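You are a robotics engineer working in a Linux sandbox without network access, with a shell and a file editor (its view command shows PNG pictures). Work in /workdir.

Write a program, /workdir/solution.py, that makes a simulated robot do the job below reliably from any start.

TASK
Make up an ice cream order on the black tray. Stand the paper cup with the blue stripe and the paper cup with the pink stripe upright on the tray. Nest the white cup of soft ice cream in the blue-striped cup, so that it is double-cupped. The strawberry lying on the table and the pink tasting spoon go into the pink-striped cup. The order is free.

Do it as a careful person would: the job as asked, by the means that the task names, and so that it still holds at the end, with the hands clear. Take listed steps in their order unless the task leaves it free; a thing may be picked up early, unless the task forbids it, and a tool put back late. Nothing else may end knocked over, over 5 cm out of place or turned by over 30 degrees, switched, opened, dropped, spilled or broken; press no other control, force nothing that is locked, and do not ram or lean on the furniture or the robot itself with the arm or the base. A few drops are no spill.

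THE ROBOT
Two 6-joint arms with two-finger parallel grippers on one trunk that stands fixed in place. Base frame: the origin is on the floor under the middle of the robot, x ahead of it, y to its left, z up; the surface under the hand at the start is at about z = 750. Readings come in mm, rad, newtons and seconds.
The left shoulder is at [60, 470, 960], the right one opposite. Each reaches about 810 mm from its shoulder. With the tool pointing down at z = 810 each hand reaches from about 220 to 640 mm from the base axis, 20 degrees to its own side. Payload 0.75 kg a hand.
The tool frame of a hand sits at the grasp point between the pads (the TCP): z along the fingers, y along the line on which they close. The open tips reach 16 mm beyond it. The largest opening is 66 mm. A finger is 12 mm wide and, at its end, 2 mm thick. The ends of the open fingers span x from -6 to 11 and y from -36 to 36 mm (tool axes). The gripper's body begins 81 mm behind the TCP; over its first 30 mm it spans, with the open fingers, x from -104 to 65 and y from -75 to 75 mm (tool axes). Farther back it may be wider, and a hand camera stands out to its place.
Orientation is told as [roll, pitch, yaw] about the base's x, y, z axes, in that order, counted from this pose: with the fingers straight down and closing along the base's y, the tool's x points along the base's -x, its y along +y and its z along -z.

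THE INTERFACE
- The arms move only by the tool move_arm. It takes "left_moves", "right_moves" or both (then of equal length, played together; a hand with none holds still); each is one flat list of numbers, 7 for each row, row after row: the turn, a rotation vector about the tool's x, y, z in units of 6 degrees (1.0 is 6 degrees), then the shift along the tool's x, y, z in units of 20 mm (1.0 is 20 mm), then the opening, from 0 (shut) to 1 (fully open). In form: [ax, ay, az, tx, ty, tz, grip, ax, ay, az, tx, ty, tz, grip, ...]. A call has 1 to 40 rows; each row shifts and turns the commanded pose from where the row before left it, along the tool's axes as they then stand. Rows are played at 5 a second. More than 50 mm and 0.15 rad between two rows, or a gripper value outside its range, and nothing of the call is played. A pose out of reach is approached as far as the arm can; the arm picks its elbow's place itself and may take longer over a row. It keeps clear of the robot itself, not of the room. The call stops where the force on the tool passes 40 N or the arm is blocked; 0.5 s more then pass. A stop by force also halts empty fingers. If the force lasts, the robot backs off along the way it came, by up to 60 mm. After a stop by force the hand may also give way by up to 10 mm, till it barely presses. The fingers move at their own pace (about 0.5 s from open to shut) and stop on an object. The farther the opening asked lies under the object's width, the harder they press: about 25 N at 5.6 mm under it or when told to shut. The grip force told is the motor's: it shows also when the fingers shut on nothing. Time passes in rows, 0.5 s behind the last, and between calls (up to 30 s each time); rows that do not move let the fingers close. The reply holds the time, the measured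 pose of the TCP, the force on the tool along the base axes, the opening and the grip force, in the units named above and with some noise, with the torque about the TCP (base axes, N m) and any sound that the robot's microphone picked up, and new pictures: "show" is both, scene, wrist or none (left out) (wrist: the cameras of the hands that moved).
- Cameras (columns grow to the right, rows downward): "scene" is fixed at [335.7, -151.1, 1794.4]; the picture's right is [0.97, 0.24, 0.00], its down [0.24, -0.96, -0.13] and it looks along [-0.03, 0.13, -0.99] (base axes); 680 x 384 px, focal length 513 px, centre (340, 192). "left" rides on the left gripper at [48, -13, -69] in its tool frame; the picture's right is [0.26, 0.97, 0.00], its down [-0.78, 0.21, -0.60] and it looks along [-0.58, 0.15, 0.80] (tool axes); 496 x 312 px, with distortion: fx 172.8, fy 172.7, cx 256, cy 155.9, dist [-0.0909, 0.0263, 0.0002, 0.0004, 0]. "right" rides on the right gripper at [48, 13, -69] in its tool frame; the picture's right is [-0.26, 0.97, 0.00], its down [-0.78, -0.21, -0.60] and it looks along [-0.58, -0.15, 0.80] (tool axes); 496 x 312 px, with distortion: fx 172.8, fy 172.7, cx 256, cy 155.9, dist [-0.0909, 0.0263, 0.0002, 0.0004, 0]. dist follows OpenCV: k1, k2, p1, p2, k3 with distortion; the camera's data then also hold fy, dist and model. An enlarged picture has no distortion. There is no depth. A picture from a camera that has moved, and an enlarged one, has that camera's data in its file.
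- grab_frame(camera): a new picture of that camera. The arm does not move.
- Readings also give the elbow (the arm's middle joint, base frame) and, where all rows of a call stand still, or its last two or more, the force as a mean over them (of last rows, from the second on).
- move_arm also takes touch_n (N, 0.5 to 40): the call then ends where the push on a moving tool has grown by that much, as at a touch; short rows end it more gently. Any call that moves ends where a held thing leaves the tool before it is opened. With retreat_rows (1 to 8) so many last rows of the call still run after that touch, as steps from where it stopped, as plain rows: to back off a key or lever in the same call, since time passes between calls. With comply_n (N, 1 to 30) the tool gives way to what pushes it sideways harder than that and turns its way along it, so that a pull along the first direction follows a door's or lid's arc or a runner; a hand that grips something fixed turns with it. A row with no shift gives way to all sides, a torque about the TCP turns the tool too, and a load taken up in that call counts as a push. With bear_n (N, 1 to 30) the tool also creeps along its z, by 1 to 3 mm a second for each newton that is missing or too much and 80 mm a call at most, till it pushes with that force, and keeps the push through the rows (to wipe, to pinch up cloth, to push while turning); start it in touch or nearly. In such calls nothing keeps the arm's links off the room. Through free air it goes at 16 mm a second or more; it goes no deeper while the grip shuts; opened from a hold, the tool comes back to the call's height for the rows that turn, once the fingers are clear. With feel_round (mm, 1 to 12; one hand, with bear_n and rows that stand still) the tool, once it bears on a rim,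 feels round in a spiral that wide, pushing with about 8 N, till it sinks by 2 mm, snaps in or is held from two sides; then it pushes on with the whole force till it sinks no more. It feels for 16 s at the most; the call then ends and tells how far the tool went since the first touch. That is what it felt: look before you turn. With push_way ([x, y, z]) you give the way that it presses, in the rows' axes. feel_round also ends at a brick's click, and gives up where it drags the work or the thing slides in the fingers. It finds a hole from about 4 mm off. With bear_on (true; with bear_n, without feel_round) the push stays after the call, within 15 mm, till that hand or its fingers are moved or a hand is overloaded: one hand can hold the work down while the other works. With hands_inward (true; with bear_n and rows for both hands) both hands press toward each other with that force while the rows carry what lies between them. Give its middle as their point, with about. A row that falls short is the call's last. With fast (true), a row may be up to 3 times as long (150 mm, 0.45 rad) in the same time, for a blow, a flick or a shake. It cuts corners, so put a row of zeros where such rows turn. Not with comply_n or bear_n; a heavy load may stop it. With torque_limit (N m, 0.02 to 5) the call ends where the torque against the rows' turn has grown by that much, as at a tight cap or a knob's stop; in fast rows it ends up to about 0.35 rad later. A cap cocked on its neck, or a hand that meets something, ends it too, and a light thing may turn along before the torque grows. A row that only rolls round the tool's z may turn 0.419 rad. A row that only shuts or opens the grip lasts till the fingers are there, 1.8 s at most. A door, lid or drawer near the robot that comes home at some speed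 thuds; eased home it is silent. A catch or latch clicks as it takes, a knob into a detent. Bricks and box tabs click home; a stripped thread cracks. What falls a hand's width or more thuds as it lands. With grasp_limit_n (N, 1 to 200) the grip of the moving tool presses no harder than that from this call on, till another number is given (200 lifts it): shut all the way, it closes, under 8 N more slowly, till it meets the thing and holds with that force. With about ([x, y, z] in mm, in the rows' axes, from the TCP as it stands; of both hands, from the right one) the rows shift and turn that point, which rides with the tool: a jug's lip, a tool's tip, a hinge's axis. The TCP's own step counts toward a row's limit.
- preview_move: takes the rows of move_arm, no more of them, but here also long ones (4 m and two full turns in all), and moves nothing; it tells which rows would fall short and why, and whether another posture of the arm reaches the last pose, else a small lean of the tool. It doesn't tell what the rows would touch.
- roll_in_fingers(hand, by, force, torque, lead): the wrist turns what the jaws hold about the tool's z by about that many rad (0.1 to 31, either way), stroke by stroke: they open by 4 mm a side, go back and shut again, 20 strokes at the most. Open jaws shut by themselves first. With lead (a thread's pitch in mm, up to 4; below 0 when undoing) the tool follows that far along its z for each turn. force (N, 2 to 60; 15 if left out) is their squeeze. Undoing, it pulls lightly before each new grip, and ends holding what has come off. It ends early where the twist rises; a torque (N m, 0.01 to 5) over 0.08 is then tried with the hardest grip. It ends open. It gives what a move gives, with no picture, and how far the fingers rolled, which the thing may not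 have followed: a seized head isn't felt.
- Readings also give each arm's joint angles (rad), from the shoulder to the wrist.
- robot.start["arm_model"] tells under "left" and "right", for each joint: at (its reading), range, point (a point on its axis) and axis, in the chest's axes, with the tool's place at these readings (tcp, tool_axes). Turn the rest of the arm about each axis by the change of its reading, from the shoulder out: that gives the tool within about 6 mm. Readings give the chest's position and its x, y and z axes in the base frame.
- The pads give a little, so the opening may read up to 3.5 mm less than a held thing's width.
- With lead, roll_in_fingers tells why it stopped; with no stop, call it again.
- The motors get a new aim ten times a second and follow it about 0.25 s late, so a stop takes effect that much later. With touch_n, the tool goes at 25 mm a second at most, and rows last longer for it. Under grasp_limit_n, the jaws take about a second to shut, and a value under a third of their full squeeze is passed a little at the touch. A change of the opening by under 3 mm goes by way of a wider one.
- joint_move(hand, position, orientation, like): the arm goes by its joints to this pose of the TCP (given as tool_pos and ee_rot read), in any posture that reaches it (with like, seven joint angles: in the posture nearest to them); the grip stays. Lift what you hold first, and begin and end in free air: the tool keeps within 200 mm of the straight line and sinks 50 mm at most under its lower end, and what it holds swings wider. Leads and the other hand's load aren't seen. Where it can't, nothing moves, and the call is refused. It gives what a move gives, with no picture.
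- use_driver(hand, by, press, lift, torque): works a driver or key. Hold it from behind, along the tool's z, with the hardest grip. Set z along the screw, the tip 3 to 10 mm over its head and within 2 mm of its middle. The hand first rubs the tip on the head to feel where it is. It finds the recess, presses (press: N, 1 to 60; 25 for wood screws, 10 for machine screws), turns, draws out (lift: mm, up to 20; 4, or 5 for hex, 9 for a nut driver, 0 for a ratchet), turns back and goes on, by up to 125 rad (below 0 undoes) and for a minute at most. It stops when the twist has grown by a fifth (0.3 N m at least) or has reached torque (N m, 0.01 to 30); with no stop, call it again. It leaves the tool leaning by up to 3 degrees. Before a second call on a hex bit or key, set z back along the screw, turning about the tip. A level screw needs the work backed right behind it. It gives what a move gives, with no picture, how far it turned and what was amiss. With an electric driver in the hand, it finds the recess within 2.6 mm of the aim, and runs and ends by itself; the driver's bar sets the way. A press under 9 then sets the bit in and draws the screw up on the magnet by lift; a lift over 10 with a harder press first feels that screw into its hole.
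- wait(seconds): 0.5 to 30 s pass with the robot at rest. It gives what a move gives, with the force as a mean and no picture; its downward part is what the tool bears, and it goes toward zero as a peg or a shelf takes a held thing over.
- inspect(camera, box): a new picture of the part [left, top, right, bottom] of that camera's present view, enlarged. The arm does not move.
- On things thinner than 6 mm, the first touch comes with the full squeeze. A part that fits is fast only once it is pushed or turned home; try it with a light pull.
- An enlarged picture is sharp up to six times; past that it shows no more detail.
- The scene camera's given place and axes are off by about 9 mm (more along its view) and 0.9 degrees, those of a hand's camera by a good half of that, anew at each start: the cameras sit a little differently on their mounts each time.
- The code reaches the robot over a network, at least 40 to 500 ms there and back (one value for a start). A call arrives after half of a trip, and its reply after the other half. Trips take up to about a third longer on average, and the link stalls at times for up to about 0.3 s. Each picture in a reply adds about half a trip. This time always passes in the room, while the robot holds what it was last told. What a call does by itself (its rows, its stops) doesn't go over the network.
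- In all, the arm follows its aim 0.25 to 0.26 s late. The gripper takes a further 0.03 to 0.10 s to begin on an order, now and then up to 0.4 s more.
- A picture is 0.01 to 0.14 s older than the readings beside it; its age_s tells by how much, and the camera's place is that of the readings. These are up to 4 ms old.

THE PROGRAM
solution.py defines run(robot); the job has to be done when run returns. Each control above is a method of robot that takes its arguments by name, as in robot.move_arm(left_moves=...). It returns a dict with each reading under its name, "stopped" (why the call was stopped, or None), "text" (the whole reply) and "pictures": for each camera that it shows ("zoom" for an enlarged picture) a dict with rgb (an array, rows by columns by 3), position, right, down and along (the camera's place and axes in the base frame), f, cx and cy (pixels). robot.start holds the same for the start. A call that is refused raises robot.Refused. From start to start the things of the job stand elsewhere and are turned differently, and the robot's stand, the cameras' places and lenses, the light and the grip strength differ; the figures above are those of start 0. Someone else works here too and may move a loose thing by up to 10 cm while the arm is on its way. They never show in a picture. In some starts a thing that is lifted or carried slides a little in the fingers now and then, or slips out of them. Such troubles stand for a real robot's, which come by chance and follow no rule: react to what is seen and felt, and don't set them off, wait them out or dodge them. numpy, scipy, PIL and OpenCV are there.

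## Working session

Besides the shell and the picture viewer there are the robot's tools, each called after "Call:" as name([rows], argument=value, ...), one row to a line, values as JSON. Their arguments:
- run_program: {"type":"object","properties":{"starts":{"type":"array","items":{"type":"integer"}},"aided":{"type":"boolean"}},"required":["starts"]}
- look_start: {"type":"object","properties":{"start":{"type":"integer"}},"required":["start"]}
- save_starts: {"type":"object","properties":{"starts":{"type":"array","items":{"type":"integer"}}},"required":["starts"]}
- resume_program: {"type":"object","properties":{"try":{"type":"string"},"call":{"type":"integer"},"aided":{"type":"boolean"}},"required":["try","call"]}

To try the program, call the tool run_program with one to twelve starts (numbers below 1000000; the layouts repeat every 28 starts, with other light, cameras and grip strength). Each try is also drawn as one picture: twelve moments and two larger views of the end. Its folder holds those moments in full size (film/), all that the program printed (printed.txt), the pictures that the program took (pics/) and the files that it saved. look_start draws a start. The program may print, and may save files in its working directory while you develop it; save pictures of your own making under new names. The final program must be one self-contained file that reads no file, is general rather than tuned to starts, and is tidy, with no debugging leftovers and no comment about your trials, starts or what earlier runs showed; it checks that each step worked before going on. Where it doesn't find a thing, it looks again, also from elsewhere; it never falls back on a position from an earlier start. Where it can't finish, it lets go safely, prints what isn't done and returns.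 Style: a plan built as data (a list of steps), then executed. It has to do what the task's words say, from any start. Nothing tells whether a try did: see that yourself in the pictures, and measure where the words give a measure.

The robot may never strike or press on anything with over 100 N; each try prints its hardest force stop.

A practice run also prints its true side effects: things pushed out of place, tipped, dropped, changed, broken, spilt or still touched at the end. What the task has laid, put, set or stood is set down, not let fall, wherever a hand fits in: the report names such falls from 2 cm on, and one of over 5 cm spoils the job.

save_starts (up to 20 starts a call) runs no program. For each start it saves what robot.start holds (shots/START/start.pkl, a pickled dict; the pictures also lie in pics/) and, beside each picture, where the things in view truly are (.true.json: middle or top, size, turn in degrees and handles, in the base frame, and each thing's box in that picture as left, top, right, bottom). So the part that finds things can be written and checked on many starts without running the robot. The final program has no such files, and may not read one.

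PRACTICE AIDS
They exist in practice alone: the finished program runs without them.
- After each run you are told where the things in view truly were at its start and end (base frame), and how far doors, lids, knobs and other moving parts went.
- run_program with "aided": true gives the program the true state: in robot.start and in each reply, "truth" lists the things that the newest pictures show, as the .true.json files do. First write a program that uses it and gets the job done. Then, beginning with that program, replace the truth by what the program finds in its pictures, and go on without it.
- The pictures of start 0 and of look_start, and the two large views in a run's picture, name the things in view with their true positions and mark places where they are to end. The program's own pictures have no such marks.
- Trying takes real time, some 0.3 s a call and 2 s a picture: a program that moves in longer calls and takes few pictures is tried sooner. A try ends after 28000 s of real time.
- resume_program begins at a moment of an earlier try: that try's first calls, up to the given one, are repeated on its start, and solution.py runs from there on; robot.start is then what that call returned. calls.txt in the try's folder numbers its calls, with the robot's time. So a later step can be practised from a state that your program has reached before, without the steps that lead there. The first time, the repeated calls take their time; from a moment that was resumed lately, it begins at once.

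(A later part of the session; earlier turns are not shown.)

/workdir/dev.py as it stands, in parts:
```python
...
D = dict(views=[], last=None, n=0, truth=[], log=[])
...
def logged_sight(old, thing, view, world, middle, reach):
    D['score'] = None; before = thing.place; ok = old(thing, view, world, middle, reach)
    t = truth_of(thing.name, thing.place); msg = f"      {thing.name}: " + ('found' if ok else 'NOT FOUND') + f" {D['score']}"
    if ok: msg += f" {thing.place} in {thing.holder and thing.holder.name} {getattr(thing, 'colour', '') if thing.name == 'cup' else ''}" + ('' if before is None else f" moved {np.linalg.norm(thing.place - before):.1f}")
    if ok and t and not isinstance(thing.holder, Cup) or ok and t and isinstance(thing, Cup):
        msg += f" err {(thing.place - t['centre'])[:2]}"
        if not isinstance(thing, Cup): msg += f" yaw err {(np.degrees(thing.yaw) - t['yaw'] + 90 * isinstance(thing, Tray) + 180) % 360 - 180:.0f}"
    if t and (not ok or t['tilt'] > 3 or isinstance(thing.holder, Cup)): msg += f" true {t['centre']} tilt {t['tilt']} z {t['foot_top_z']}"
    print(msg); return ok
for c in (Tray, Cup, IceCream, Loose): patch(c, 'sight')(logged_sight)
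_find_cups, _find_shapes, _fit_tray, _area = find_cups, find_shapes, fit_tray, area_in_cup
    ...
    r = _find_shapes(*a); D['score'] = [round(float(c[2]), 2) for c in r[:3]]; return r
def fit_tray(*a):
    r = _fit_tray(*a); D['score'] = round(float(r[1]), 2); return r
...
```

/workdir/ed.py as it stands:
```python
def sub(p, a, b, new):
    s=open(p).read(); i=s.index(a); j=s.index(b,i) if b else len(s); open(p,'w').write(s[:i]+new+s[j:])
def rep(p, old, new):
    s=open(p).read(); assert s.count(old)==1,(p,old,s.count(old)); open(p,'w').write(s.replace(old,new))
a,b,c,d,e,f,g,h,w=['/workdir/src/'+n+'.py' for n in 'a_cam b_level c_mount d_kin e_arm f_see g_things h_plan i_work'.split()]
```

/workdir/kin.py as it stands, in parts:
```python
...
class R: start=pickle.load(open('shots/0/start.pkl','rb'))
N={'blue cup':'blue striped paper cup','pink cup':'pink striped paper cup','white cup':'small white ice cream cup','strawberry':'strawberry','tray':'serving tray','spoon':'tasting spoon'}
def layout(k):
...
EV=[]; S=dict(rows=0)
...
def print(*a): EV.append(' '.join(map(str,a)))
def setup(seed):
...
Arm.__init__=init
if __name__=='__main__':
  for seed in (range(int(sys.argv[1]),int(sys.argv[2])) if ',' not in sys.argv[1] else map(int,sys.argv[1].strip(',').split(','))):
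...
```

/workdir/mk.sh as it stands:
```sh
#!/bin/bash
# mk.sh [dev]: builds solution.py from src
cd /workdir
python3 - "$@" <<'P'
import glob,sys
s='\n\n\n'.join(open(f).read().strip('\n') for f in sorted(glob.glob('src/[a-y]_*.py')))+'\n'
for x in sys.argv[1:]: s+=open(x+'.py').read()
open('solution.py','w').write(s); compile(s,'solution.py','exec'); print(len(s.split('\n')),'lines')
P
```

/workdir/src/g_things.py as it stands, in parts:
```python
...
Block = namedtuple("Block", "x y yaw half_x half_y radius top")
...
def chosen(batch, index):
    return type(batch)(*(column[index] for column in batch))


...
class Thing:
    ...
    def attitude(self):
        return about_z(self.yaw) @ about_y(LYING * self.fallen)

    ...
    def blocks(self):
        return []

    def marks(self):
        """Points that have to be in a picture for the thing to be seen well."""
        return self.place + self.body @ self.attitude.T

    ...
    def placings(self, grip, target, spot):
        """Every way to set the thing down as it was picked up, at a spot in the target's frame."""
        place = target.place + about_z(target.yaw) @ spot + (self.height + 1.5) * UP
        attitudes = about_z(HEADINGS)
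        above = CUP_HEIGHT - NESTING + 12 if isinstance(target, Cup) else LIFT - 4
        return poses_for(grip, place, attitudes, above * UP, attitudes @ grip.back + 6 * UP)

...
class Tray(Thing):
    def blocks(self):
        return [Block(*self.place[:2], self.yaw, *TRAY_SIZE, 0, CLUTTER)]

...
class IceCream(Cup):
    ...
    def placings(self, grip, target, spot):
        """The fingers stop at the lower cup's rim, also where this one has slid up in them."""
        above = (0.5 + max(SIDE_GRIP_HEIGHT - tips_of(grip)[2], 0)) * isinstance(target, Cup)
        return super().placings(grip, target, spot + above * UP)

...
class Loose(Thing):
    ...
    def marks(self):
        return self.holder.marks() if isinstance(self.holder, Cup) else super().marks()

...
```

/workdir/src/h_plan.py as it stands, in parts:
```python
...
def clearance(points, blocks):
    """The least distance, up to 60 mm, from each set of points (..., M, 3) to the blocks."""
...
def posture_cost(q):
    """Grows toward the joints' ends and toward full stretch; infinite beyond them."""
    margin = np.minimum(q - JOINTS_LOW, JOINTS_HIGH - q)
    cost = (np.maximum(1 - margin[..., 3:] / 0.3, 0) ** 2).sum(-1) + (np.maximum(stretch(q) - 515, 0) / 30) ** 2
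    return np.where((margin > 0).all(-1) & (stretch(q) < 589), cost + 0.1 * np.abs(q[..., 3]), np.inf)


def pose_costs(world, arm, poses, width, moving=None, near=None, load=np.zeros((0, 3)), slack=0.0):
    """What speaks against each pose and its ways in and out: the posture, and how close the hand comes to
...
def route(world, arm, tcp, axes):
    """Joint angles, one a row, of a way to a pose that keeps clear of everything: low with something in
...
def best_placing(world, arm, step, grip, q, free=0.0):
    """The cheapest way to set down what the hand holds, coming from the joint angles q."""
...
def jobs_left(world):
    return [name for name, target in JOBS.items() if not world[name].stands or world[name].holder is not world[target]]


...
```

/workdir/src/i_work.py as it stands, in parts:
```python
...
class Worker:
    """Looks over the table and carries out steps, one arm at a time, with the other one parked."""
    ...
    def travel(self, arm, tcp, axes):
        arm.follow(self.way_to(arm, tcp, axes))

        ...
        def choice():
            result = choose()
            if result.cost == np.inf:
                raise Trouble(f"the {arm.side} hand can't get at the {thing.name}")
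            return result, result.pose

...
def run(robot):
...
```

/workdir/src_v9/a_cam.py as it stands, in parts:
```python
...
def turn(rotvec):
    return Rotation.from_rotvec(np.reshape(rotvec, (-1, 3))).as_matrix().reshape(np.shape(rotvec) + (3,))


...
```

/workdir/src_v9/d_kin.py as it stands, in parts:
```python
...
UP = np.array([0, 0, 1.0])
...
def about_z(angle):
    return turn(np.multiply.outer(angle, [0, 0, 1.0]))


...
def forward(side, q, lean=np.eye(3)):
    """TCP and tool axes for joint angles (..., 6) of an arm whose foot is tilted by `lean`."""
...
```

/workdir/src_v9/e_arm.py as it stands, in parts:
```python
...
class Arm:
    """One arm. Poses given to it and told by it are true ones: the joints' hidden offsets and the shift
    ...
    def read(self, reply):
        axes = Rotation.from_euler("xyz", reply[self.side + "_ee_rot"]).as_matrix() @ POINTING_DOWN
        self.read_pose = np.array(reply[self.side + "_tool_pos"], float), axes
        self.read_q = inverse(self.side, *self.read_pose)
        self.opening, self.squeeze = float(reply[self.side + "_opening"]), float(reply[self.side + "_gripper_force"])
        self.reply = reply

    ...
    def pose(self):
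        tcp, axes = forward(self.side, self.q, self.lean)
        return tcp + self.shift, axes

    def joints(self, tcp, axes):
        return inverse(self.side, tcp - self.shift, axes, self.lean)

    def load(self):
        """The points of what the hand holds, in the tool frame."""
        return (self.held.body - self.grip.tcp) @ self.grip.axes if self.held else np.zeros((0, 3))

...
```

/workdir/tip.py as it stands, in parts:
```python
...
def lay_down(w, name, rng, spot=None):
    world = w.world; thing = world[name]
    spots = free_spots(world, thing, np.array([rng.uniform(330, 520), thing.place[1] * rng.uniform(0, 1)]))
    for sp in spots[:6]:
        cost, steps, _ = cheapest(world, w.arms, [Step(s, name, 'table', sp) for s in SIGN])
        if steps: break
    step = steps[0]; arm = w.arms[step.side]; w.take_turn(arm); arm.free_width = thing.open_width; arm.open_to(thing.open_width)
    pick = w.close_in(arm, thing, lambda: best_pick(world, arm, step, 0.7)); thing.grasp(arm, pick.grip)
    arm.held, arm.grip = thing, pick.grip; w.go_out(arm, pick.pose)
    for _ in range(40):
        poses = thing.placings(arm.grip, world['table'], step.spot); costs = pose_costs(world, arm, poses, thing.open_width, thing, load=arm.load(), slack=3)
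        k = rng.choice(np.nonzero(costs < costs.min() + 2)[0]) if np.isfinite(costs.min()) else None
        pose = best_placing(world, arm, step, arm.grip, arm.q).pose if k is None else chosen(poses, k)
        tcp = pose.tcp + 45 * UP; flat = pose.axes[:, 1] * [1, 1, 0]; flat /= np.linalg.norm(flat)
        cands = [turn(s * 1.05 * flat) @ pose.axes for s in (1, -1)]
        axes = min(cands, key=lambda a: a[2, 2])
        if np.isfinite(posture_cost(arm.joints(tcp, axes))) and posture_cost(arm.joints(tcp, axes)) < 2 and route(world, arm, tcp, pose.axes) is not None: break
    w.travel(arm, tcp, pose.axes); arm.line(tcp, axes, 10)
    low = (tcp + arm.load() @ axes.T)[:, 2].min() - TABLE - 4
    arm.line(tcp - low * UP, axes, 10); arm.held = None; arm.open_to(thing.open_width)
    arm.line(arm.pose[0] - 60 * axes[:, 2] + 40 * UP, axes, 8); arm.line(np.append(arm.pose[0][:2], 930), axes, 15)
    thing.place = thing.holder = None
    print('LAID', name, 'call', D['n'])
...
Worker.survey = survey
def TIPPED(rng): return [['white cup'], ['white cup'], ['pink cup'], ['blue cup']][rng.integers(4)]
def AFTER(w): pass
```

```bash
cd /workdir; cat > kinf.py <<'P'
import sys; a=sys.argv[:]; sys.argv=sys.argv[:3]
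src=open('kin.py').read().replace("if __name__=='__main__':","if 0:"); exec(src)
name=a[3]+' cup'
tilt=[]
_f=Arm.follow
def follow(arm,path,learn=True):
    if isinstance(arm.held,Cup): tilt.append(np.degrees(np.arccos((forward(arm.side,path)[1]@arm.grip.axes[2])[:,2].min())))
    _f(arm,path)
Arm.follow=follow
_cl=Worker.close_in
def cl(w,arm,thing,choose):
    r=_cl(w,arm,thing,choose)
    if thing.fallen: EV.append(f'pick cost {r.cost:.1f} lean {np.degrees(np.arccos(-r.pose.axes[2,2])):.0f} slope {r.pose.axes[2,1]:.2f}')
    return r
Worker.close_in=cl
for seed in range(int(a[1]),int(a[2])):
    EV.clear(); tilt.clear(); w=setup(seed); S['move']=None; rng=S['rng']; t=time.time(); tray=w['tray']
    done=['spoon','strawberry']+(['pink cup','blue cup'] if 'white' in name else [])
    for n in done:
        if n.endswith('cup'): w[n].place=tray.place+about_z(tray.yaw)@[(72 if n[0]=='p' else -72)*np.sign(np.sin(tray.yaw)),0,0]; w[n].holder=tray
    for n in done[:2]: w[n].place=w['pink cup'].place; w[n].holder=w['pink cup']
    cup=w[name]; p0=cup.place.copy(); cup.fallen=True
    for _ in range(200):
        cup.yaw=rng.uniform(0,2*np.pi); cup.place=p0+(tray.place-p0)*rng.uniform(0,0.8)+np.append(rng.normal(0,35,2),0); cup.place[2]=774
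        if clearance(cup.marks()[None],[b for b in w.blocks([cup]) if b.top>770]+[Block(-100,0,0,276,620,0,837)])>3: break
    at=f"{cup.place[:2].round()} yaw {np.degrees(cup.yaw):.0f}"
    try: run(R)
    except Exception as e: EV.append('CRASH '+repr(e))
    builtins.print(seed,'OK ' if not jobs_left(w) else 'FAIL',at,f"{time.time()-t:.0f}s steps {S['steps']} high {S.get('high',0):.0f} tilt {max(tilt,default=0):.0f}",' | '.join(dict.fromkeys(EV))[:300],flush=True)
P
(OMP_NUM_THREADS=1 timeout 550 python3 kinf.py 0 40 white > a.txt 2>&1 & OMP_NUM_THREADS=1 timeout 550 python3 kinf.py 0 14 blue > b.txt 2>&1; wait); cat a.txt b.txt
```

```text
0 OK  [ 418. -191.] yaw 234 1s steps 1 high 105 tilt 82 pick cost 1.1 lean 28 slope -0.17
1 OK  [ 441. -156.] yaw 261 0s steps 1 high 105 tilt 82 pick cost 0.3 lean 27 slope 0.00
2 OK  [ 378. -119.] yaw 333 0s steps 1 high 105 tilt 82 pick cost 0.6 lean 28 slope 0.17
3 OK  [ 307. -260.] yaw 211 1s steps 1 high 105 tilt 82 pick cost 4.5 lean 21 slope 0.17
4 OK  [ 289. -183.] yaw 178 0s steps 1 high 105 tilt 82 pick cost 2.8 lean 19 slope 0.00
5 OK  [ 367. -295.] yaw 313 0s steps 1 high 105 tilt 82 pick cost 0.3 lean 27 slope 0.00
6 OK  [ 356. -164.] yaw 312 0s steps 1 high 105 tilt 82 pick cost 0.3 lean 27 slope 0.00
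7 FAIL [ 454. -115.] yaw 185 0s steps 0 high 0 tilt 0 Not done: the white cup is not in its place (blue cup).
8 OK  [ 388. -258.] yaw 65 0s steps 1 high 105 tilt 82 pick cost 0.6 lean 28 slope -0.17
9 OK  [ 463. -131.] yaw 329 0s steps 1 high 104 tilt 82 pick cost 4.5 lean 27 slope 0.34
10 OK  [ 434. -258.] yaw 116 1s steps 1 high 105 tilt 82 pick cost 0.7 lean 28 slope -0.17
11 OK  [ 378. -235.] yaw 213 1s steps 1 high 104 tilt 82 pick cost 2.0 lean 21 slope -0.17
12 OK  [ 411. -159.] yaw 337 1s steps 1 high 105 tilt 82 pick cost 0.9 lean 28 slope 0.17
13 OK  [ 522. -179.] yaw 216 1s steps 1 high 157 tilt 82 pick cost 1.1 lean 28 slope -0.17
14 OK  [ 279. -170.] yaw 11 1s steps 1 high 105 tilt 82 pick cost 0.2 lean 27 slope 0.00
15 OK  [ 473. -294.] yaw 282 1s steps 1 high 105 tilt 82 pick cost 0.3 lean 27 slope 0.00
16 OK  [374. -94.] yaw 149 1s steps 1 high 104 tilt 82 pick cost 1.0 lean 19 slope 0.00
17 OK  [ 487. -147.] yaw 144 1s steps 1 high 104 tilt 82 pick cost 2.8 lean 21 slope -0.17
18 OK  [ 377. -250.] yaw 47 1s steps 1 high 104 tilt 82 pick cost 0.9 lean 19 slope 0.00
19 OK  [ 367. -345.] yaw 194 1s steps 1 high 132 tilt 82 pick cost 3.0 lean 27 slope -0.34
20 OK  [ 377. -174.] yaw 221 1s steps 1 high 104 tilt 82 pick cost 1.7 lean 21 slope -0.17
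21 OK  [ 465. -109.] yaw 170 1s steps 1 high 105 tilt 82 pick cost 0.9 lean 28 slope -0.17
22 OK  [553.  -1.] yaw 149 1s steps 2 high 105 tilt 82 pick cost 8.3 lean 38 slope -0.49
23 OK  [497.  39.] yaw 91 1s steps 1 high 158 tilt 82 pick cost 1.8 lean 28 slope -0.17
24 OK  [ 257. -247.] yaw 68 1s steps 1 high 105 tilt 82 pick cost 0.2 lean 27 slope 0.00
25 OK  [ 398. -170.] yaw 226 1s steps 1 high 104 tilt 82 pick cost 1.5 lean 21 slope -0.17
26 OK  [402. -64.] yaw 58 1s steps 2 high 105 tilt 82 pick cost 2.3 lean 32 slope -0.34
27 OK  [ 300. -244.] yaw 216 1s steps 1 high 131 tilt 82 pick cost 7.7 lean 27 slope -0.34
28 OK  [ 372. -153.] yaw 265 1s steps 1 high 105 tilt 82 pick cost 0.4 lean 27 slope 0.00
29 OK  [ 443. -256.] yaw 97 1s steps 1 high 105 tilt 82 pick cost 0.3 lean 27 slope 0.00
30 OK  [ 398. -139.] yaw 115 1s steps 1 high 105 tilt 82 pick cost 0.6 lean 28 slope -0.17
31 OK  [ 316. -198.] yaw 358 1s steps 1 high 105 tilt 82 pick cost 3.6 lean 34 slope 0.49
32 OK  [ 306. -252.] yaw 346 1s steps 1 high 105 tilt 82 pick cost 0.2 lean 27 slope 0.00
33 OK  [ 376. -194.] yaw 145 1s steps 1 high 104 tilt 82 pick cost 1.3 lean 19 slope 0.00
34 OK  [ 441. -111.] yaw 308 1s steps 1 high 105 tilt 82 pick cost 0.7 lean 28 slope 0.17
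35 FAIL [415. -90.] yaw 252 0s steps 0 high 0 tilt 0 Not done: the white cup is not in its place (blue cup).
36 OK  [ 341. -212.] yaw 99 1s steps 1 high 105 tilt 82 pick cost 0.3 lean 27 slope 0.00
37 OK  [ 402. -238.] yaw 2 0s steps 1 high 104 tilt 82 pick cost 3.2 lean 19 slope 0.00
38 OK  [ 417. -299.] yaw 124 1s steps 1 high 105 tilt 82 pick cost 0.3 lean 27 slope 0.00
39 OK  [ 425. -202.] yaw 292 1s steps 1 high 105 tilt 82 pick cost 0.3 lean 27 slope 0.00
0 OK  [ 464. -151.] yaw 138 3s steps 3 high 107 tilt 82 pick cost 3.2 lean 53 slope -0.31
1 FAIL [413. -53.] yaw 261 20s steps 1 high 36 tilt 0 Not done: the blue cup is not in its place (tray). | Not done: the white cup is not in its place (blue cup).
2 OK  [322.  66.] yaw 38 3s steps 3 high 107 tilt 82 pick cost 2.8 lean 53 slope -0.31
3 FAIL [ 327. -110.] yaw 211 17s steps 1 high 37 tilt 0 Not done: the blue cup is not in its place (tray). | Not done: the white cup is not in its place (blue cup).
4 FAIL [ 280. -100.] yaw 178 16s steps 1 high 36 tilt 0 Not done: the blue cup is not in its place (tray). | Not done: the white cup is not in its place (blue cup).
5 OK  [ 323. -142.] yaw 313 3s steps 3 high 107 tilt 82 pick cost 3.5 lean 54 slope -0.15
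/workdir/kinf.py:7: RuntimeWarning: invalid value encountered in arccos
  if isinstance(arm.held,Cup): tilt.append(np.degrees(np.arccos((forward(arm.side,path)[1]@arm.grip.axes[2])[:,2].min())))
6 OK  [291.  56.] yaw 312 2s steps 3 high 107 tilt nan pick cost 3.5 lean 53 slope 0.31
7 OK  [ 299. -141.] yaw 249 20s steps 4 high 107 tilt 82 pick cost 6.7 lean 43 slope -0.02
8 OK  [ 393. -123.] yaw 65 6s steps 4 high 107 tilt 82 pick cost 4.1 lean 54 slope -0.15
9 FAIL [473. -59.] yaw 329 17s steps 2 high 37 tilt 0 Not done: the blue cup is not in its place (tray). | Not done: the white cup is not in its place (blue cup).
10 OK  [372. -93.] yaw 116 24s steps 4 high 107 tilt 82 pick cost 6.6 lean 43 slope 0.02
11 FAIL [ 272. -118.] yaw 213 13s steps 1 high 37 tilt 0 Not done: the blue cup is not in its place (tray). | Not done: the white cup is not in its place (blue cup).
12 OK  [331. -81.] yaw 337 6s steps 3 high 107 tilt 82 pick cost 6.4 lean 54 slope 0.15
13 FAIL [ 509. -150.] yaw 216 19s steps 1 high 37 tilt 0 Not done: the blue cup is not in its place (tray). | Not done: the white cup is not in its place (blue cup).
```

```bash
cd /workdir; python3 - <<'P'
from ed import *
rep('dev.py',"for c in (Tray, Cup, IceCream, Loose): patch","for c in (Tray, Cup, Loose): patch")
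rep('dev.py',"    print(msg); return ok\n","    if ok and t and thing.fallen: msg += f\" FALLEN {D.get('fallen')} yaw {np.degrees(thing.yaw):.0f} err {thing.place + thing.attitude[:, 2] * (54 if thing.kind == 'full' else 35.5) - t['centre']}\"\n    print(msg); return ok\n")
rep('dev.py',"def fit_tray(*a):","""_ffc = find_fallen_cups
def find_fallen_cups(*a):
    r = _ffc(*a); D['fallen'] = [round(float(c[2]), 2) for c in r[:3]]; print('      fallen search', a[-1], a[2], D['fallen'], [c[0][:2] for c in r[:1]]); return r
def fit_tray(*a):""")
sub('tip.py',"    for _ in range(40):","    w.travel(arm, tcp, pose.axes)",'''    for _ in range(80):
        poses = thing.placings(arm.grip, world['table'], step.spot); costs = pose_costs(world, arm, poses, thing.open_width, thing, load=arm.load(), slack=5)
        k = rng.choice(np.nonzero(costs < costs.min() + 4)[0]) if np.isfinite(costs.min()) else None
        pose = best_placing(world, arm, step, arm.grip, arm.q).pose if k is None else chosen(poses, k)
        tcp = pose.tcp + 45 * UP; flat = pose.axes[:, 1 if thing.kind == 'full' else 0] * [1, 1, 0]; flat /= np.linalg.norm(flat)
        if thing.kind == 'empty': flat = np.cross(UP, flat)
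        cands = [turn(s * (1.05 if thing.kind == 'full' else 1.0) * flat) @ pose.axes for s in (1, -1)]
        axes = min(cands, key=lambda a: a[2, 2] + 0.01 * rng.normal())
        if np.isfinite(posture_cost(arm.joints(tcp, axes))) and posture_cost(arm.joints(tcp, axes)) < 2 and route(world, arm, tcp, pose.axes) is not None: break
''')
rep('tip.py',"[['white cup'], ['white cup'], ['pink cup'], ['blue cup']][rng.integers(4)]","([['white cup']] * 6 + [['pink cup'], ['blue cup']])[rng.integers(8)]")
P
./mk.sh dev tip
```

```text
2112 lines
```

Call:
run_program(starts=[320,321,322,323,324,325,326,327,328,329,330,331], aided=true)

```text
start 320: the program ran to its end; ended at 432 s after 248 calls; force stops 0; side effects: none; picture: runs/063_start320/film.png
truly, at the start (base frame, mm): blue striped paper cup middle [229.0, -146.0, 786.0], turned -52.0 degrees; serving tray middle [472.0, -69.0, 758.0], turned -84.0 degrees; small white ice cream cup middle [393.0, -311.0, 804.0], turned 158.0 degrees; pink striped paper cup middle [311.0, 147.0, 786.0], turned -63.0 degrees; strawberry middle [532.0, 109.0, 765.0], turned -82.0 degrees; tasting spoon middle [265.0, -45.0, 752.0], turned -153.0 degrees; marker pen middle [500.0, -320.0, 759.0], turned -85.0 degrees; data lead plug middle [578.0, -365.0, 753.0], turned -165.0 degrees
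truly, at the end (base frame, mm): blue striped paper cup middle [507.0, -93.0, 790.0], turned -81.0 degrees; serving tray middle [472.0, -69.0, 758.0], turned -84.0 degrees; small white ice cream cup middle [507.0, -93.0, 833.0], turned -121.0 degrees; pink striped paper cup middle [396.0, -47.0, 790.0], turned 179.0 degrees; strawberry middle [398.0, -41.0, 779.0], turned -173.0 degrees; tasting spoon middle [415.0, -42.0, 807.0], turned -121.0 degrees; sundae bowl middle [290.0, -670.0, 773.0], turned -90.0 degrees; paper cup middle [505.0, 540.0, 786.0], turned -40.0 degrees; paper cup middle [510.0, 640.0, 786.0], turned -90.0 degrees; marker pen middle [500.0, -320.0, 759.0], turned -85.0 degrees; kitchen scale tare button middle [464.0, -745.0, 769.0], slid to -0.0 (shut 0.0, open 2.0); sundae bowl middle [290.0, -805.0, 773.0], turned -90.0 degrees; green striped paper cup middle [615.0, 540.0, 786.0], turned 160.0 degrees; kitchen scale middle [550.0, -690.0, 759.0], turned -90.0 degrees; data lead plug middle [578.0, -365.0, 753.0], turned -165.0 degrees; data lead plug middle [606.0, -552.0, 753.0], turned -140.0 degrees
truly, parts that move: kitchen scale tare button slides from 0 (shut) to 2 (open) mm: -0 at the start, -0 to -0 on the way, -0 at the end
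Trying again: the right arm stopped short: a pose was out of reach.
Trying again: the spoon didn't end up where it should.
wall 1053 calls 248

start 321: the program ran to its end; ended at 402 s after 226 calls; force stops 0; side effects: none; picture: runs/063_start321/film.png
truly, at the start (base frame, mm): blue striped paper cup middle [246.0, -141.0, 786.0], turned -137.0 degrees; serving tray middle [526.0, -87.0, 758.0], turned 36.0 degrees; small white ice cream cup middle [312.0, -272.0, 804.0], turned -38.0 degrees; pink striped paper cup middle [373.0, 159.0, 786.0], turned -81.0 degrees; strawberry middle [493.0, 235.0, 765.0], turned 159.0 degrees; tasting spoon middle [287.0, 104.0, 752.0], turned 83.0 degrees; marker pen middle [450.0, -320.0, 759.0], turned -85.0 degrees; tasting spoon middle [571.0, 403.0, 752.0], turned -89.0 degrees; tasting spoon middle [607.0, 395.0, 752.0], turned -85.0 degrees; data lead plug middle [528.0, -365.0, 753.0], turned -165.0 degrees; paper cup middle [455.0, 540.0, 786.0], turned -40.0 degrees
truly, at the end (base frame, mm): blue striped paper cup middle [545.0, -161.0, 790.0], turned -25.0 degrees; serving tray middle [526.0, -87.0, 758.0], turned 36.0 degrees; small white ice cream cup middle [545.0, -161.0, 833.0], turned -77.0 degrees; pink striped paper cup middle [484.0, -21.0, 790.0], turned 35.0 degrees; strawberry middle [486.0, -17.0, 773.0], turned -50.0 degrees; tasting spoon middle [506.0, -27.0, 809.0], turned -134.0 degrees; paper cup middle [455.0, 540.0, 786.0], turned -40.0 degrees; paper cup middle [460.0, 640.0, 786.0], turned -90.0 degrees; sundae bowl middle [240.0, -670.0, 773.0], turned -90.0 degrees; marker pen middle [450.0, -320.0, 759.0], turned -85.0 degrees; green striped paper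 cup middle [565.0, 540.0, 786.0], turned 160.0 degrees; data lead plug middle [556.0, -552.0, 753.0], turned -140.0 degrees; kitchen scale tare button middle [414.0, -745.0, 769.0], slid to -0.0 (shut 0.0, open 2.0); data lead plug middle [528.0, -365.0, 753.0], turned -165.0 degrees; paper cup middle [570.0, 640.0, 786.0], turned 110.0 degrees; kitchen scale middle [500.0, -690.0, 759.0], turned -90.0 degrees
truly, parts that move: kitchen scale tare button slides from 0 (shut) to 2 (open) mm: -0 at the start, -0 to -0 on the way, -0 at the end
wall 871 calls 226

start 322: the program ran to its end; ended at 455 s after 238 calls; force stops 0; side effects: none; picture: runs/063_start322/film.png
truly, at the start (base frame, mm): blue striped paper cup middle [359.0, 33.0, 786.0], turned 151.0 degrees; serving tray middle [559.0, -21.0, 758.0], turned -76.0 degrees; small white ice cream cup middle [305.0, -209.0, 804.0], turned -140.0 degrees; pink striped paper cup middle [441.0, 214.0, 786.0], turned 99.0 degrees; strawberry middle [660.0, 223.0, 765.0], turned 178.0 degrees; tasting spoon middle [240.0, 46.0, 752.0], turned -163.0 degrees; marker pen middle [500.0, -270.0, 759.0], turned -85.0 degrees
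truly, at the end (base frame, mm): blue striped paper cup middle [491.0, -71.0, 790.0], turned 129.0 degrees; serving tray middle [559.0, -21.0, 758.0], turned -76.0 degrees; small white ice cream cup middle [491.0, -71.0, 833.0], turned 143.0 degrees; pink striped paper cup middle [585.0, 15.0, 790.0], turned 17.0 degrees; strawberry middle [583.0, 15.0, 773.0], turned 43.0 degrees; tasting spoon middle [601.0, -4.0, 810.0], turned 80.0 degrees; sundae bowl middle [290.0, -620.0, 773.0], turned -90.0 degrees; paper cup middle [505.0, 590.0, 786.0], turned -40.0 degrees; kitchen scale tare button middle [464.0, -695.0, 769.0], slid to -0.0 (shut 0.0, open 2.0); sundae bowl middle [290.0, -755.0, 773.0], turned -90.0 degrees; paper cup middle [510.0, 690.0, 786.0], turned -90.0 degrees; kitchen scale middle [550.0, -640.0, 759.0], turned -90.0 degrees; marker pen middle [500.0, -270.0, 759.0], turned -85.0 degrees; green striped paper cup middle [615.0, 590.0, 786.0], turned 160.0 degrees; data lead plug middle [606.0, -502.0, 753.0], turned -140.0 degrees; dial middle [480.0, -820.0, 798.0], turned to 0.0 degrees (shut 0.0, open 355.0)
truly, parts that move: dial turns from 0 (shut) to 355 (open) degrees: 0 at the start, 0 to 0 on the way, 0 at the end; kitchen scale tare button slides from 0 (shut) to 2 (open) mm: -0 at the start, -0 to -0 on the way, -0 at the end
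wall 1048 calls 238

start 323: the program ran to its end; ended at 500 s after 273 calls; force stops 0; side effects: none; picture: runs/063_start323/film.png
truly, at the start (base frame, mm): blue striped paper cup middle [290.0, -203.0, 786.0], turned 135.0 degrees; serving tray middle [615.0, -126.0, 758.0], turned 107.0 degrees; small white ice cream cup middle [440.0, -367.0, 804.0], turned -127.0 degrees; pink striped paper cup middle [497.0, 72.0, 786.0], turned 30.0 degrees; strawberry middle [676.0, 202.0, 765.0], turned 59.0 degrees; tasting spoon middle [302.0, 119.0, 752.0], turned -158.0 degrees; marker pen middle [550.0, -320.0, 759.0], turned -85.0 degrees
truly, at the end (base frame, mm): blue striped paper cup middle [537.0, -122.0, 790.0], turned -124.0 degrees; serving tray middle [615.0, -126.0, 758.0], turned 107.0 degrees; small white ice cream cup middle [537.0, -122.0, 833.0], turned -147.0 degrees; pink striped paper cup middle [654.0, -144.0, 790.0], turned -8.0 degrees; strawberry middle [653.0, -142.0, 773.0], turned -51.0 degrees; tasting spoon middle [650.0, -161.0, 806.0], turned 130.0 degrees; sundae bowl middle [340.0, -670.0, 773.0], turned -90.0 degrees; paper cup middle [555.0, 540.0, 786.0], turned -40.0 degrees; paper cup middle [560.0, 640.0, 786.0], turned -90.0 degrees; sundae bowl middle [340.0, -805.0, 773.0], turned -90.0 degrees; marker pen middle [550.0, -320.0, 759.0], turned -85.0 degrees; kitchen scale tare button middle [514.0, -745.0, 769.0], slid to -0.0 (shut 0.0, open 2.0)
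truly, parts that move: kitchen scale tare button slides from 0 (shut) to 2 (open) mm: -0 at the start, -0 to -0 on the way, -0 at the end
Trying again: the left arm stopped short: a pose was out of reach.
wall 1017 calls 273

start 324: the program ran to its end; ended at 491 s after 261 calls; force stops 0; side effects: none; picture: runs/063_start324/film.png
truly, at the start (base frame, mm): blue striped paper cup middle [238.0, -40.0, 786.0], turned -2.0 degrees; serving tray middle [498.0, 0.0, 758.0], turned -84.0 degrees; small white ice cream cup middle [327.0, -262.0, 804.0], turned 100.0 degrees; pink striped paper cup middle [384.0, 194.0, 786.0], turned -103.0 degrees; strawberry middle [677.0, 219.0, 765.0], turned -159.0 degrees; tasting spoon middle [246.0, 86.0, 752.0], turned -174.0 degrees; marker pen middle [500.0, -270.0, 759.0], turned -85.0 degrees; data lead plug middle [578.0, -315.0, 753.0], turned -165.0 degrees
truly, at the end (base frame, mm): blue striped paper cup middle [431.0, -38.0, 790.0], turned -1.0 degrees; serving tray middle [498.0, 0.0, 758.0], turned -84.0 degrees; small white ice cream cup middle [431.0, -38.0, 833.0], turned -170.0 degrees; pink striped paper cup middle [529.0, 33.0, 790.0], turned 135.0 degrees; strawberry middle [530.0, 37.0, 776.0], turned 170.0 degrees; tasting spoon middle [550.0, 22.0, 810.0], turned -168.0 degrees; sundae bowl middle [290.0, -620.0, 773.0], turned -90.0 degrees; paper cup middle [505.0, 590.0, 786.0], turned -40.0 degrees; kitchen scale tare button middle [464.0, -695.0, 769.0], slid to -0.0 (shut 0.0, open 2.0); sundae bowl middle [290.0, -755.0, 773.0], turned -90.0 degrees; paper cup middle [510.0, 690.0, 786.0], turned -90.0 degrees; kitchen scale middle [550.0, -640.0, 759.0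], turned -90.0 degrees; data lead plug middle [606.0, -502.0, 753.0], turned -140.0 degrees; green striped paper cup middle [615.0, 590.0, 786.0], turned 160.0 degrees; marker pen middle [503.0, -270.0, 759.0], turned -85.0 degrees; dial middle [480.0, -820.0, 798.0], turned to 0.0 degrees (shut 0.0, open 355.0)
truly, parts that move: kitchen scale tare button slides from 0 (shut) to 2 (open) mm: -0 at the start, -0 to -0 on the way, -0 at the end; dial turns from 0 (shut) to 355 (open) degrees: 0 at the start, 0 to 0 on the way, 0 at the end
wall 1110 calls 261

start 325: the program ran to its end; ended at 438 s after 218 calls; force stops 0; side effects: none; picture: runs/063_start325/film.png
truly, at the start (base frame, mm): blue striped paper cup middle [267.0, -94.0, 786.0], turned 31.0 degrees; serving tray middle [596.0, -36.0, 758.0], turned -99.0 degrees; small white ice cream cup middle [381.0, -78.0, 804.0], turned -139.0 degrees; pink striped paper cup middle [378.0, 265.0, 786.0], turned -86.0 degrees; strawberry middle [577.0, 183.0, 765.0], turned 175.0 degrees; tasting spoon middle [279.0, 30.0, 752.0], turned 29.0 degrees; marker pen middle [500.0, -270.0, 759.0], turned -85.0 degrees; tasting spoon middle [621.0, 453.0, 752.0], turned -89.0 degrees
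truly, at the end (base frame, mm): blue striped paper cup middle [627.0, -56.0, 790.0], turned -82.0 degrees; serving tray middle [596.0, -36.0, 758.0], turned -99.0 degrees; small white ice cream cup middle [627.0, -56.0, 832.0], turned 178.0 degrees; pink striped paper cup middle [522.0, -1.0, 790.0], turned -1.0 degrees; strawberry middle [519.0, -1.0, 773.0], turned -38.0 degrees; tasting spoon middle [542.0, 5.0, 808.0], turned -106.0 degrees; sundae bowl middle [290.0, -620.0, 773.0], turned -90.0 degrees; sundae bowl middle [290.0, -755.0, 773.0], turned -90.0 degrees; kitchen scale tare button middle [464.0, -695.0, 769.0], slid to -0.0 (shut 0.0, open 2.0); kitchen scale middle [550.0, -640.0, 759.0], turned -90.0 degrees; marker pen middle [500.0, -270.0, 759.0], turned -85.0 degrees; data lead plug middle [606.0, -502.0, 753.0], turned -140.0 degrees; tasting spoon middle [621.0, 453.0, 752.0], turned -89.0 degrees
truly, parts that move: dial turns from 0 (shut) to 355 (open) degrees: 0 at the start, 0 to 0 on the way, 0 at the end; kitchen scale tare button slides from 0 (shut) to 2 (open) mm: -0 at the start, -0 to -0 on the way, -0 at the end
wall 935 calls 218

start 326: the program ran to its end; ended at 580 s after 302 calls; force stops 0; side effects: served cup tipped; picture: runs/063_start326/film.png
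truly, at the start (base frame, mm): blue striped paper cup middle [262.0, -158.0, 786.0], turned 128.0 degrees; serving tray middle [542.0, -90.0, 758.0], turned 111.0 degrees; small white ice cream cup middle [269.0, -284.0, 804.0], turned -53.0 degrees; pink striped paper cup middle [456.0, 175.0, 786.0], turned -103.0 degrees; strawberry middle [596.0, 146.0, 765.0], turned 152.0 degrees; tasting spoon middle [302.0, -45.0, 752.0], turned -19.0 degrees; marker pen middle [450.0, -320.0, 759.0], turned -85.0 degrees; data lead plug middle [528.0, -365.0, 753.0], turned -165.0 degrees
truly, at the end (base frame, mm): blue striped paper cup middle [463.0, -92.0, 790.0], turned -42.0 degrees; serving tray middle [542.0, -90.0, 758.0], turned 111.0 degrees; small white ice cream cup middle [366.0, -248.0, 781.0], turned -112.0 degrees; pink striped paper cup middle [589.0, -102.0, 790.0], turned -128.0 degrees; strawberry middle [583.0, -108.0, 773.0], turned 102.0 degrees; tasting spoon middle [606.0, -103.0, 806.0], turned 123.0 degrees; paper cup middle [455.0, 540.0, 786.0], turned -40.0 degrees; sundae bowl middle [240.0, -670.0, 773.0], turned -90.0 degrees; paper cup middle [460.0, 640.0, 786.0], turned -90.0 degrees; marker pen middle [450.0, -320.0, 759.0], turned -85.0 degrees; green striped paper cup middle [565.0, 540.0, 786.0], turned 160.0 degrees; kitchen scale tare button middle [414.0, -745.0, 769.0], slid to -0.0 (shut 0.0, open 2.0); data lead plug middle [556.0, -552.0, 753.0], turned -140.0 degrees; kitchen scale middle [500.0, -690.0, 759.0], turned -90.0 degrees; data lead plug middle [528.0, -365.0, 753.0], turned -165.0 degrees; paper cup middle [570.0, 640.0, 786.0], turned 110.0 degrees
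truly, parts that move: kitchen scale tare button slides from 0 (shut) to 2 (open) mm: -0 at the start, -0 to -0 on the way, -0 at the end
Trying again: the white cup is no longer where it was.
Trying again: the white cup is no longer where it was.
Trying again: the white cup is no longer where it was.
Trying again: the white cup is no longer where it was.
Not done: the white cup is not in its place (blue cup).
wall 1191 calls 302

start 327: the program ran to its end; ended at 428 s after 246 calls; force stops 0; side effects: none; picture: runs/063_start327/film.png
truly, at the start (base frame, mm): blue striped paper cup middle [271.0, -243.0, 786.0], turned -57.0 degrees; serving tray middle [516.0, -155.0, 758.0], turned -180.0 degrees; small white ice cream cup middle [328.0, -355.0, 804.0], turned 173.0 degrees; pink striped paper cup middle [441.0, 95.0, 786.0], turned -112.0 degrees; strawberry middle [653.0, -137.0, 765.0], turned -127.0 degrees; tasting spoon middle [294.0, -45.0, 752.0], turned 71.0 degrees; marker pen middle [500.0, -470.0, 759.0], turned -85.0 degrees; data lead plug middle [578.0, -515.0, 753.0], turned -165.0 degrees
truly, at the end (base frame, mm): blue striped paper cup middle [516.0, -82.0, 790.0], turned 64.0 degrees; serving tray middle [516.0, -155.0, 758.0], turned -180.0 degrees; small white ice cream cup middle [516.0, -82.0, 834.0], turned 135.0 degrees; pink striped paper cup middle [517.0, -223.0, 790.0], turned -120.0 degrees; strawberry middle [519.0, -223.0, 775.0], turned -121.0 degrees; tasting spoon middle [507.0, -204.0, 809.0], turned -116.0 degrees; paper cup middle [510.0, 490.0, 786.0], turned -90.0 degrees; marker pen middle [500.0, -470.0, 759.0], turned -85.0 degrees; paper cup middle [505.0, 390.0, 786.0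], turned -40.0 degrees; data lead plug middle [578.0, -515.0, 753.0], turned -165.0 degrees; paper cup middle [620.0, 490.0, 786.0], turned 110.0 degrees; green striped paper cup middle [615.0, 390.0, 786.0], turned 160.0 degrees; sundae bowl middle [290.0, -820.0, 773.0], turned -90.0 degrees
wall 1042 calls 246

start 328: the program ran to its end; ended at 560 s after 269 calls; force stops 0; side effects: none; picture: runs/063_start328/film.png
truly, at the start (base frame, mm): blue striped paper cup middle [240.0, -22.0, 786.0], turned 58.0 degrees; serving tray middle [588.0, -58.0, 758.0], turned -61.0 degrees; small white ice cream cup middle [290.0, -248.0, 804.0], turned -37.0 degrees; pink striped paper cup middle [378.0, 73.0, 786.0], turned -1.0 degrees; strawberry middle [579.0, 207.0, 765.0], turned -76.0 degrees; tasting spoon middle [259.0, 127.0, 752.0], turned -55.0 degrees; marker pen middle [500.0, -270.0, 759.0], turned -85.0 degrees
truly, at the end (base frame, mm): blue striped paper cup middle [510.0, -69.0, 790.0], turned 9.0 degrees; serving tray middle [589.0, -58.0, 758.0], turned -61.0 degrees; small white ice cream cup middle [510.0, -69.0, 833.0], turned 55.0 degrees; pink striped paper cup middle [636.0, -49.0, 790.0], turned 95.0 degrees; strawberry middle [640.0, -50.0, 779.0], turned 145.0 degrees; tasting spoon middle [622.0, -71.0, 811.0], turned 86.0 degrees; sundae bowl middle [290.0, -620.0, 773.0], turned -90.0 degrees; paper cup middle [505.0, 590.0, 786.0], turned -40.0 degrees; kitchen scale tare button middle [464.0, -695.0, 769.0], slid to -0.0 (shut 0.0, open 2.0); sundae bowl middle [290.0, -755.0, 773.0], turned -90.0 degrees; paper cup middle [510.0, 690.0, 786.0], turned -90.0 degrees; kitchen scale middle [550.0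, -640.0, 759.0], turned -90.0 degrees; marker pen middle [500.0, -270.0, 759.0], turned -85.0 degrees; green striped paper cup middle [615.0, 590.0, 786.0], turned 160.0 degrees; data lead plug middle [606.0, -502.0, 753.0], turned -140.0 degrees; tasting spoon middle [621.0, 453.0, 752.0], turned -89.0 degrees
truly, parts that move: kitchen scale tare button slides from 0 (shut) to 2 (open) mm: -0 at the start, -0 to -0 on the way, -0 at the end; dial turns from 0 (shut) to 355 (open) degrees: 0 at the start, 0 to 0 on the way, 0 at the end
Trying again: the spoon slipped from the left hand.
wall 1094 calls 269

start 329: the program ran to its end; ended at 443 s after 247 calls; force stops 0; side effects: none; picture: runs/063_start329/film.png
truly, at the start (base frame, mm): blue striped paper cup middle [267.0, -168.0, 786.0], turned -24.0 degrees; serving tray middle [473.0, 42.0, 758.0], turned -1.0 degrees; small white ice cream cup middle [304.0, -275.0, 804.0], turned 123.0 degrees; pink striped paper cup middle [328.0, 184.0, 786.0], turned -155.0 degrees; strawberry middle [582.0, 252.0, 765.0], turned 56.0 degrees; tasting spoon middle [349.0, -69.0, 752.0], turned 92.0 degrees; marker pen middle [500.0, -270.0, 759.0], turned -85.0 degrees; data lead plug middle [578.0, -315.0, 753.0], turned -165.0 degrees
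truly, at the end (base frame, mm): blue striped paper cup middle [468.0, -30.0, 790.0], turned -115.0 degrees; serving tray middle [473.0, 42.0, 758.0], turned -1.0 degrees; small white ice cream cup middle [468.0, -30.0, 833.0], turned 68.0 degrees; pink striped paper cup middle [472.0, 111.0, 790.0], turned 2.0 degrees; strawberry middle [478.0, 117.0, 772.0], turned 168.0 degrees; tasting spoon middle [477.0, 96.0, 805.0], turned 160.0 degrees; sundae bowl middle [290.0, -620.0, 773.0], turned -90.0 degrees; paper cup middle [505.0, 590.0, 786.0], turned -40.0 degrees; sundae bowl middle [290.0, -755.0, 773.0], turned -90.0 degrees; kitchen scale tare button middle [464.0, -695.0, 769.0], slid to -0.0 (shut 0.0, open 2.0); paper cup middle [510.0, 690.0, 786.0], turned -90.0 degrees; kitchen scale middle [550.0, -640.0, 759.0], turned -90.0 degrees; green striped paper cup middle [615.0, 590.0, 786.0], turned 160.0 degrees; marker pen middle [500.0, -270.0, 759.0], turned -85.0 degrees; data lead plug middle [606.0, -502.0, 753.0], turned -140.0 degrees; tasting spoon middle [621.0, 453.0, 752.0], turned -89.0 degrees
truly, parts that move: kitchen scale tare button slides from 0 (shut) to 2 (open) mm: -0 at the start, -0 to -0 on the way, -0 at the end; dial turns from 0 (shut) to 355 (open) degrees: 0 at the start, 0 to 0 on the way, 0 at the end
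Trying again: the spoon isn't in the right hand.
wall 1081 calls 247

start 330: the program ran to its end; ended at 452 s after 245 calls; force stops 0; side effects: none; picture: runs/063_start330/film.png
truly, at the start (base frame, mm): blue striped paper cup middle [418.0, 136.0, 786.0], turned -98.0 degrees; serving tray middle [613.0, 86.0, 758.0], turned -96.0 degrees; small white ice cream cup middle [419.0, -88.0, 804.0], turned 8.0 degrees; pink striped paper cup middle [402.0, 335.0, 786.0], turned 43.0 degrees; strawberry middle [685.0, 242.0, 765.0], turned 110.0 degrees; tasting spoon middle [271.0, 47.0, 752.0], turned 92.0 degrees; marker pen middle [500.0, -170.0, 759.0], turned -85.0 degrees; data lead plug middle [578.0, -215.0, 753.0], turned -165.0 degrees
truly, at the end (base frame, mm): blue striped paper cup middle [553.0, 92.0, 790.0], turned -24.0 degrees; serving tray middle [613.0, 86.0, 758.0], turned -96.0 degrees; small white ice cream cup middle [553.0, 92.0, 834.0], turned 57.0 degrees; pink striped paper cup middle [652.0, 110.0, 790.0], turned 154.0 degrees; strawberry middle [649.0, 107.0, 778.0], turned 130.0 degrees; tasting spoon middle [676.0, 108.0, 809.0], turned -160.0 degrees; sundae bowl middle [290.0, -520.0, 773.0], turned -90.0 degrees; sundae bowl middle [290.0, -655.0, 773.0], turned -90.0 degrees; kitchen scale tare button middle [464.0, -595.0, 769.0], slid to -0.0 (shut 0.0, open 2.0); dial middle [480.0, -720.0, 798.0], turned to 0.0 degrees (shut 0.0, open 355.0); kitchen scale middle [550.0, -540.0, 759.0], turned -90.0 degrees; kitchen timer middle [480.0, -720.0, 767.0], turned -90.0 degrees; measuring jug middle [320.0, -860.0, 822.0], turned -70.0 degrees; tasting spoon middle [621.0, 553.0, 752.0],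 turned -89.0 degrees; data lead plug middle [606.0, -402.0, 753.0], turned -140.0 degrees; lid middle [620.0, -720.0, 829.0], turned -90.0 degrees
truly, parts that move: kitchen scale tare button slides from 0 (shut) to 2 (open) mm: -0 at the start, -0 to -0 on the way, -0 at the end; dial turns from 0 (shut) to 355 (open) degrees: 0 at the start, 0 to 0 on the way, 0 at the end
Trying again: the right arm can't reach [501. -90. 912.].
While letting go: the right arm can't reach [496. -89. 900.].
While letting go: the right arm can't reach [496. -89. 900.].
While letting go: the right arm can't reach [496. -89. 900.].
wall 1077 calls 245

start 331: the program ran to its end; ended at 638 s after 357 calls; force stops 0; side effects: none; picture: runs/063_start331/film.png
truly, at the start (base frame, mm): blue striped paper cup middle [326.0, 74.0, 786.0], turned -160.0 degrees; serving tray middle [650.0, 130.0, 758.0], turned 172.0 degrees; small white ice cream cup middle [352.0, -144.0, 804.0], turned 15.0 degrees; pink striped paper cup middle [478.0, 300.0, 786.0], turned 35.0 degrees; strawberry middle [617.0, 401.0, 765.0], turned 122.0 degrees; tasting spoon middle [261.0, 256.0, 752.0], turned 82.0 degrees; marker pen middle [550.0, -120.0, 759.0], turned -85.0 degrees; data lead plug middle [628.0, -165.0, 753.0], turned -165.0 degrees
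truly, at the end (base frame, mm): blue striped paper cup middle [651.0, 196.0, 790.0], turned 12.0 degrees; serving tray middle [651.0, 130.0, 758.0], turned 172.0 degrees; small white ice cream cup middle [651.0, 196.0, 834.0], turned 70.0 degrees; pink striped paper cup middle [538.0, 274.0, 786.0], turned -98.0 degrees; strawberry middle [545.0, 268.0, 773.0], turned -168.0 degrees; tasting spoon middle [549.0, 278.0, 799.0], turned 166.0 degrees; sundae bowl middle [340.0, -470.0, 773.0], turned -90.0 degrees; sundae bowl middle [340.0, -605.0, 773.0], turned -90.0 degrees; kitchen scale tare button middle [514.0, -545.0, 769.0], slid to -0.0 (shut 0.0, open 2.0); dial middle [530.0, -670.0, 798.0], turned to 0.0 degrees (shut 0.0, open 355.0); measuring jug middle [370.0, -810.0, 822.0], turned -70.0 degrees; kitchen timer middle [530.0, -670.0, 767.0], turned -90.0 degrees; kitchen scale middle [600.0, -490.0, 759.0], turned -90.0 degrees; paper cup middle [555.0, 740.0, 786.0], turned -40.0 degrees
truly, parts that move: kitchen scale tare button slides from 0 (shut) to 2 (open) mm: -0 at the start, -0 to -0 on the way, -0 at the end; dial turns from 0 (shut) to 355 (open) degrees: 0 at the start, 0 to 0 on the way, 0 at the end
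Trying again: the tray is no longer where it was.
Trying again: the tray is no longer where it was.
Trying again: the tray is no longer where it was.
Trying again: the tray is no longer where it was.
Not done: the pink cup is not in its place (tray).
wall 1300 calls 357
```

```bash
cd /workdir; ls runs | tail -20; for s in 326 331; do echo "=== $s"; cat runs/063_start$s/printed.txt | head -40; ls runs/063_start$s; done
```

```text
062_start600117
062_start600146
062_start600175
062_start600204
062_start600233
062_start600262
062_start600291
062_start600320
063_start320
063_start321
063_start322
063_start323
063_start324
063_start325
063_start326
063_start327
063_start328
063_start329
063_start330
063_start331
=== 326
Trying again: the white cup is no longer where it was.
Trying again: the white cup is no longer where it was.
Trying again: the white cup is no longer where it was.
Trying again: the white cup is no longer where it was.
Not done: the white cup is not in its place (blue cup).
wall 1191 calls 302
calls.txt
film
film.png
log.pkl
log.txt
pics
printed.txt
solution.py
views.pkl
=== 331
Trying again: the tray is no longer where it was.
Trying again: the tray is no longer where it was.
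Trying again: the tray is no longer where it was.
Trying again: the tray is no longer where it was.
Not done: the pink cup is not in its place (tray).
wall 1300 calls 357
calls.txt
film
film.png
log.pkl
log.txt
pics
printed.txt
solution.py
views.pkl
```

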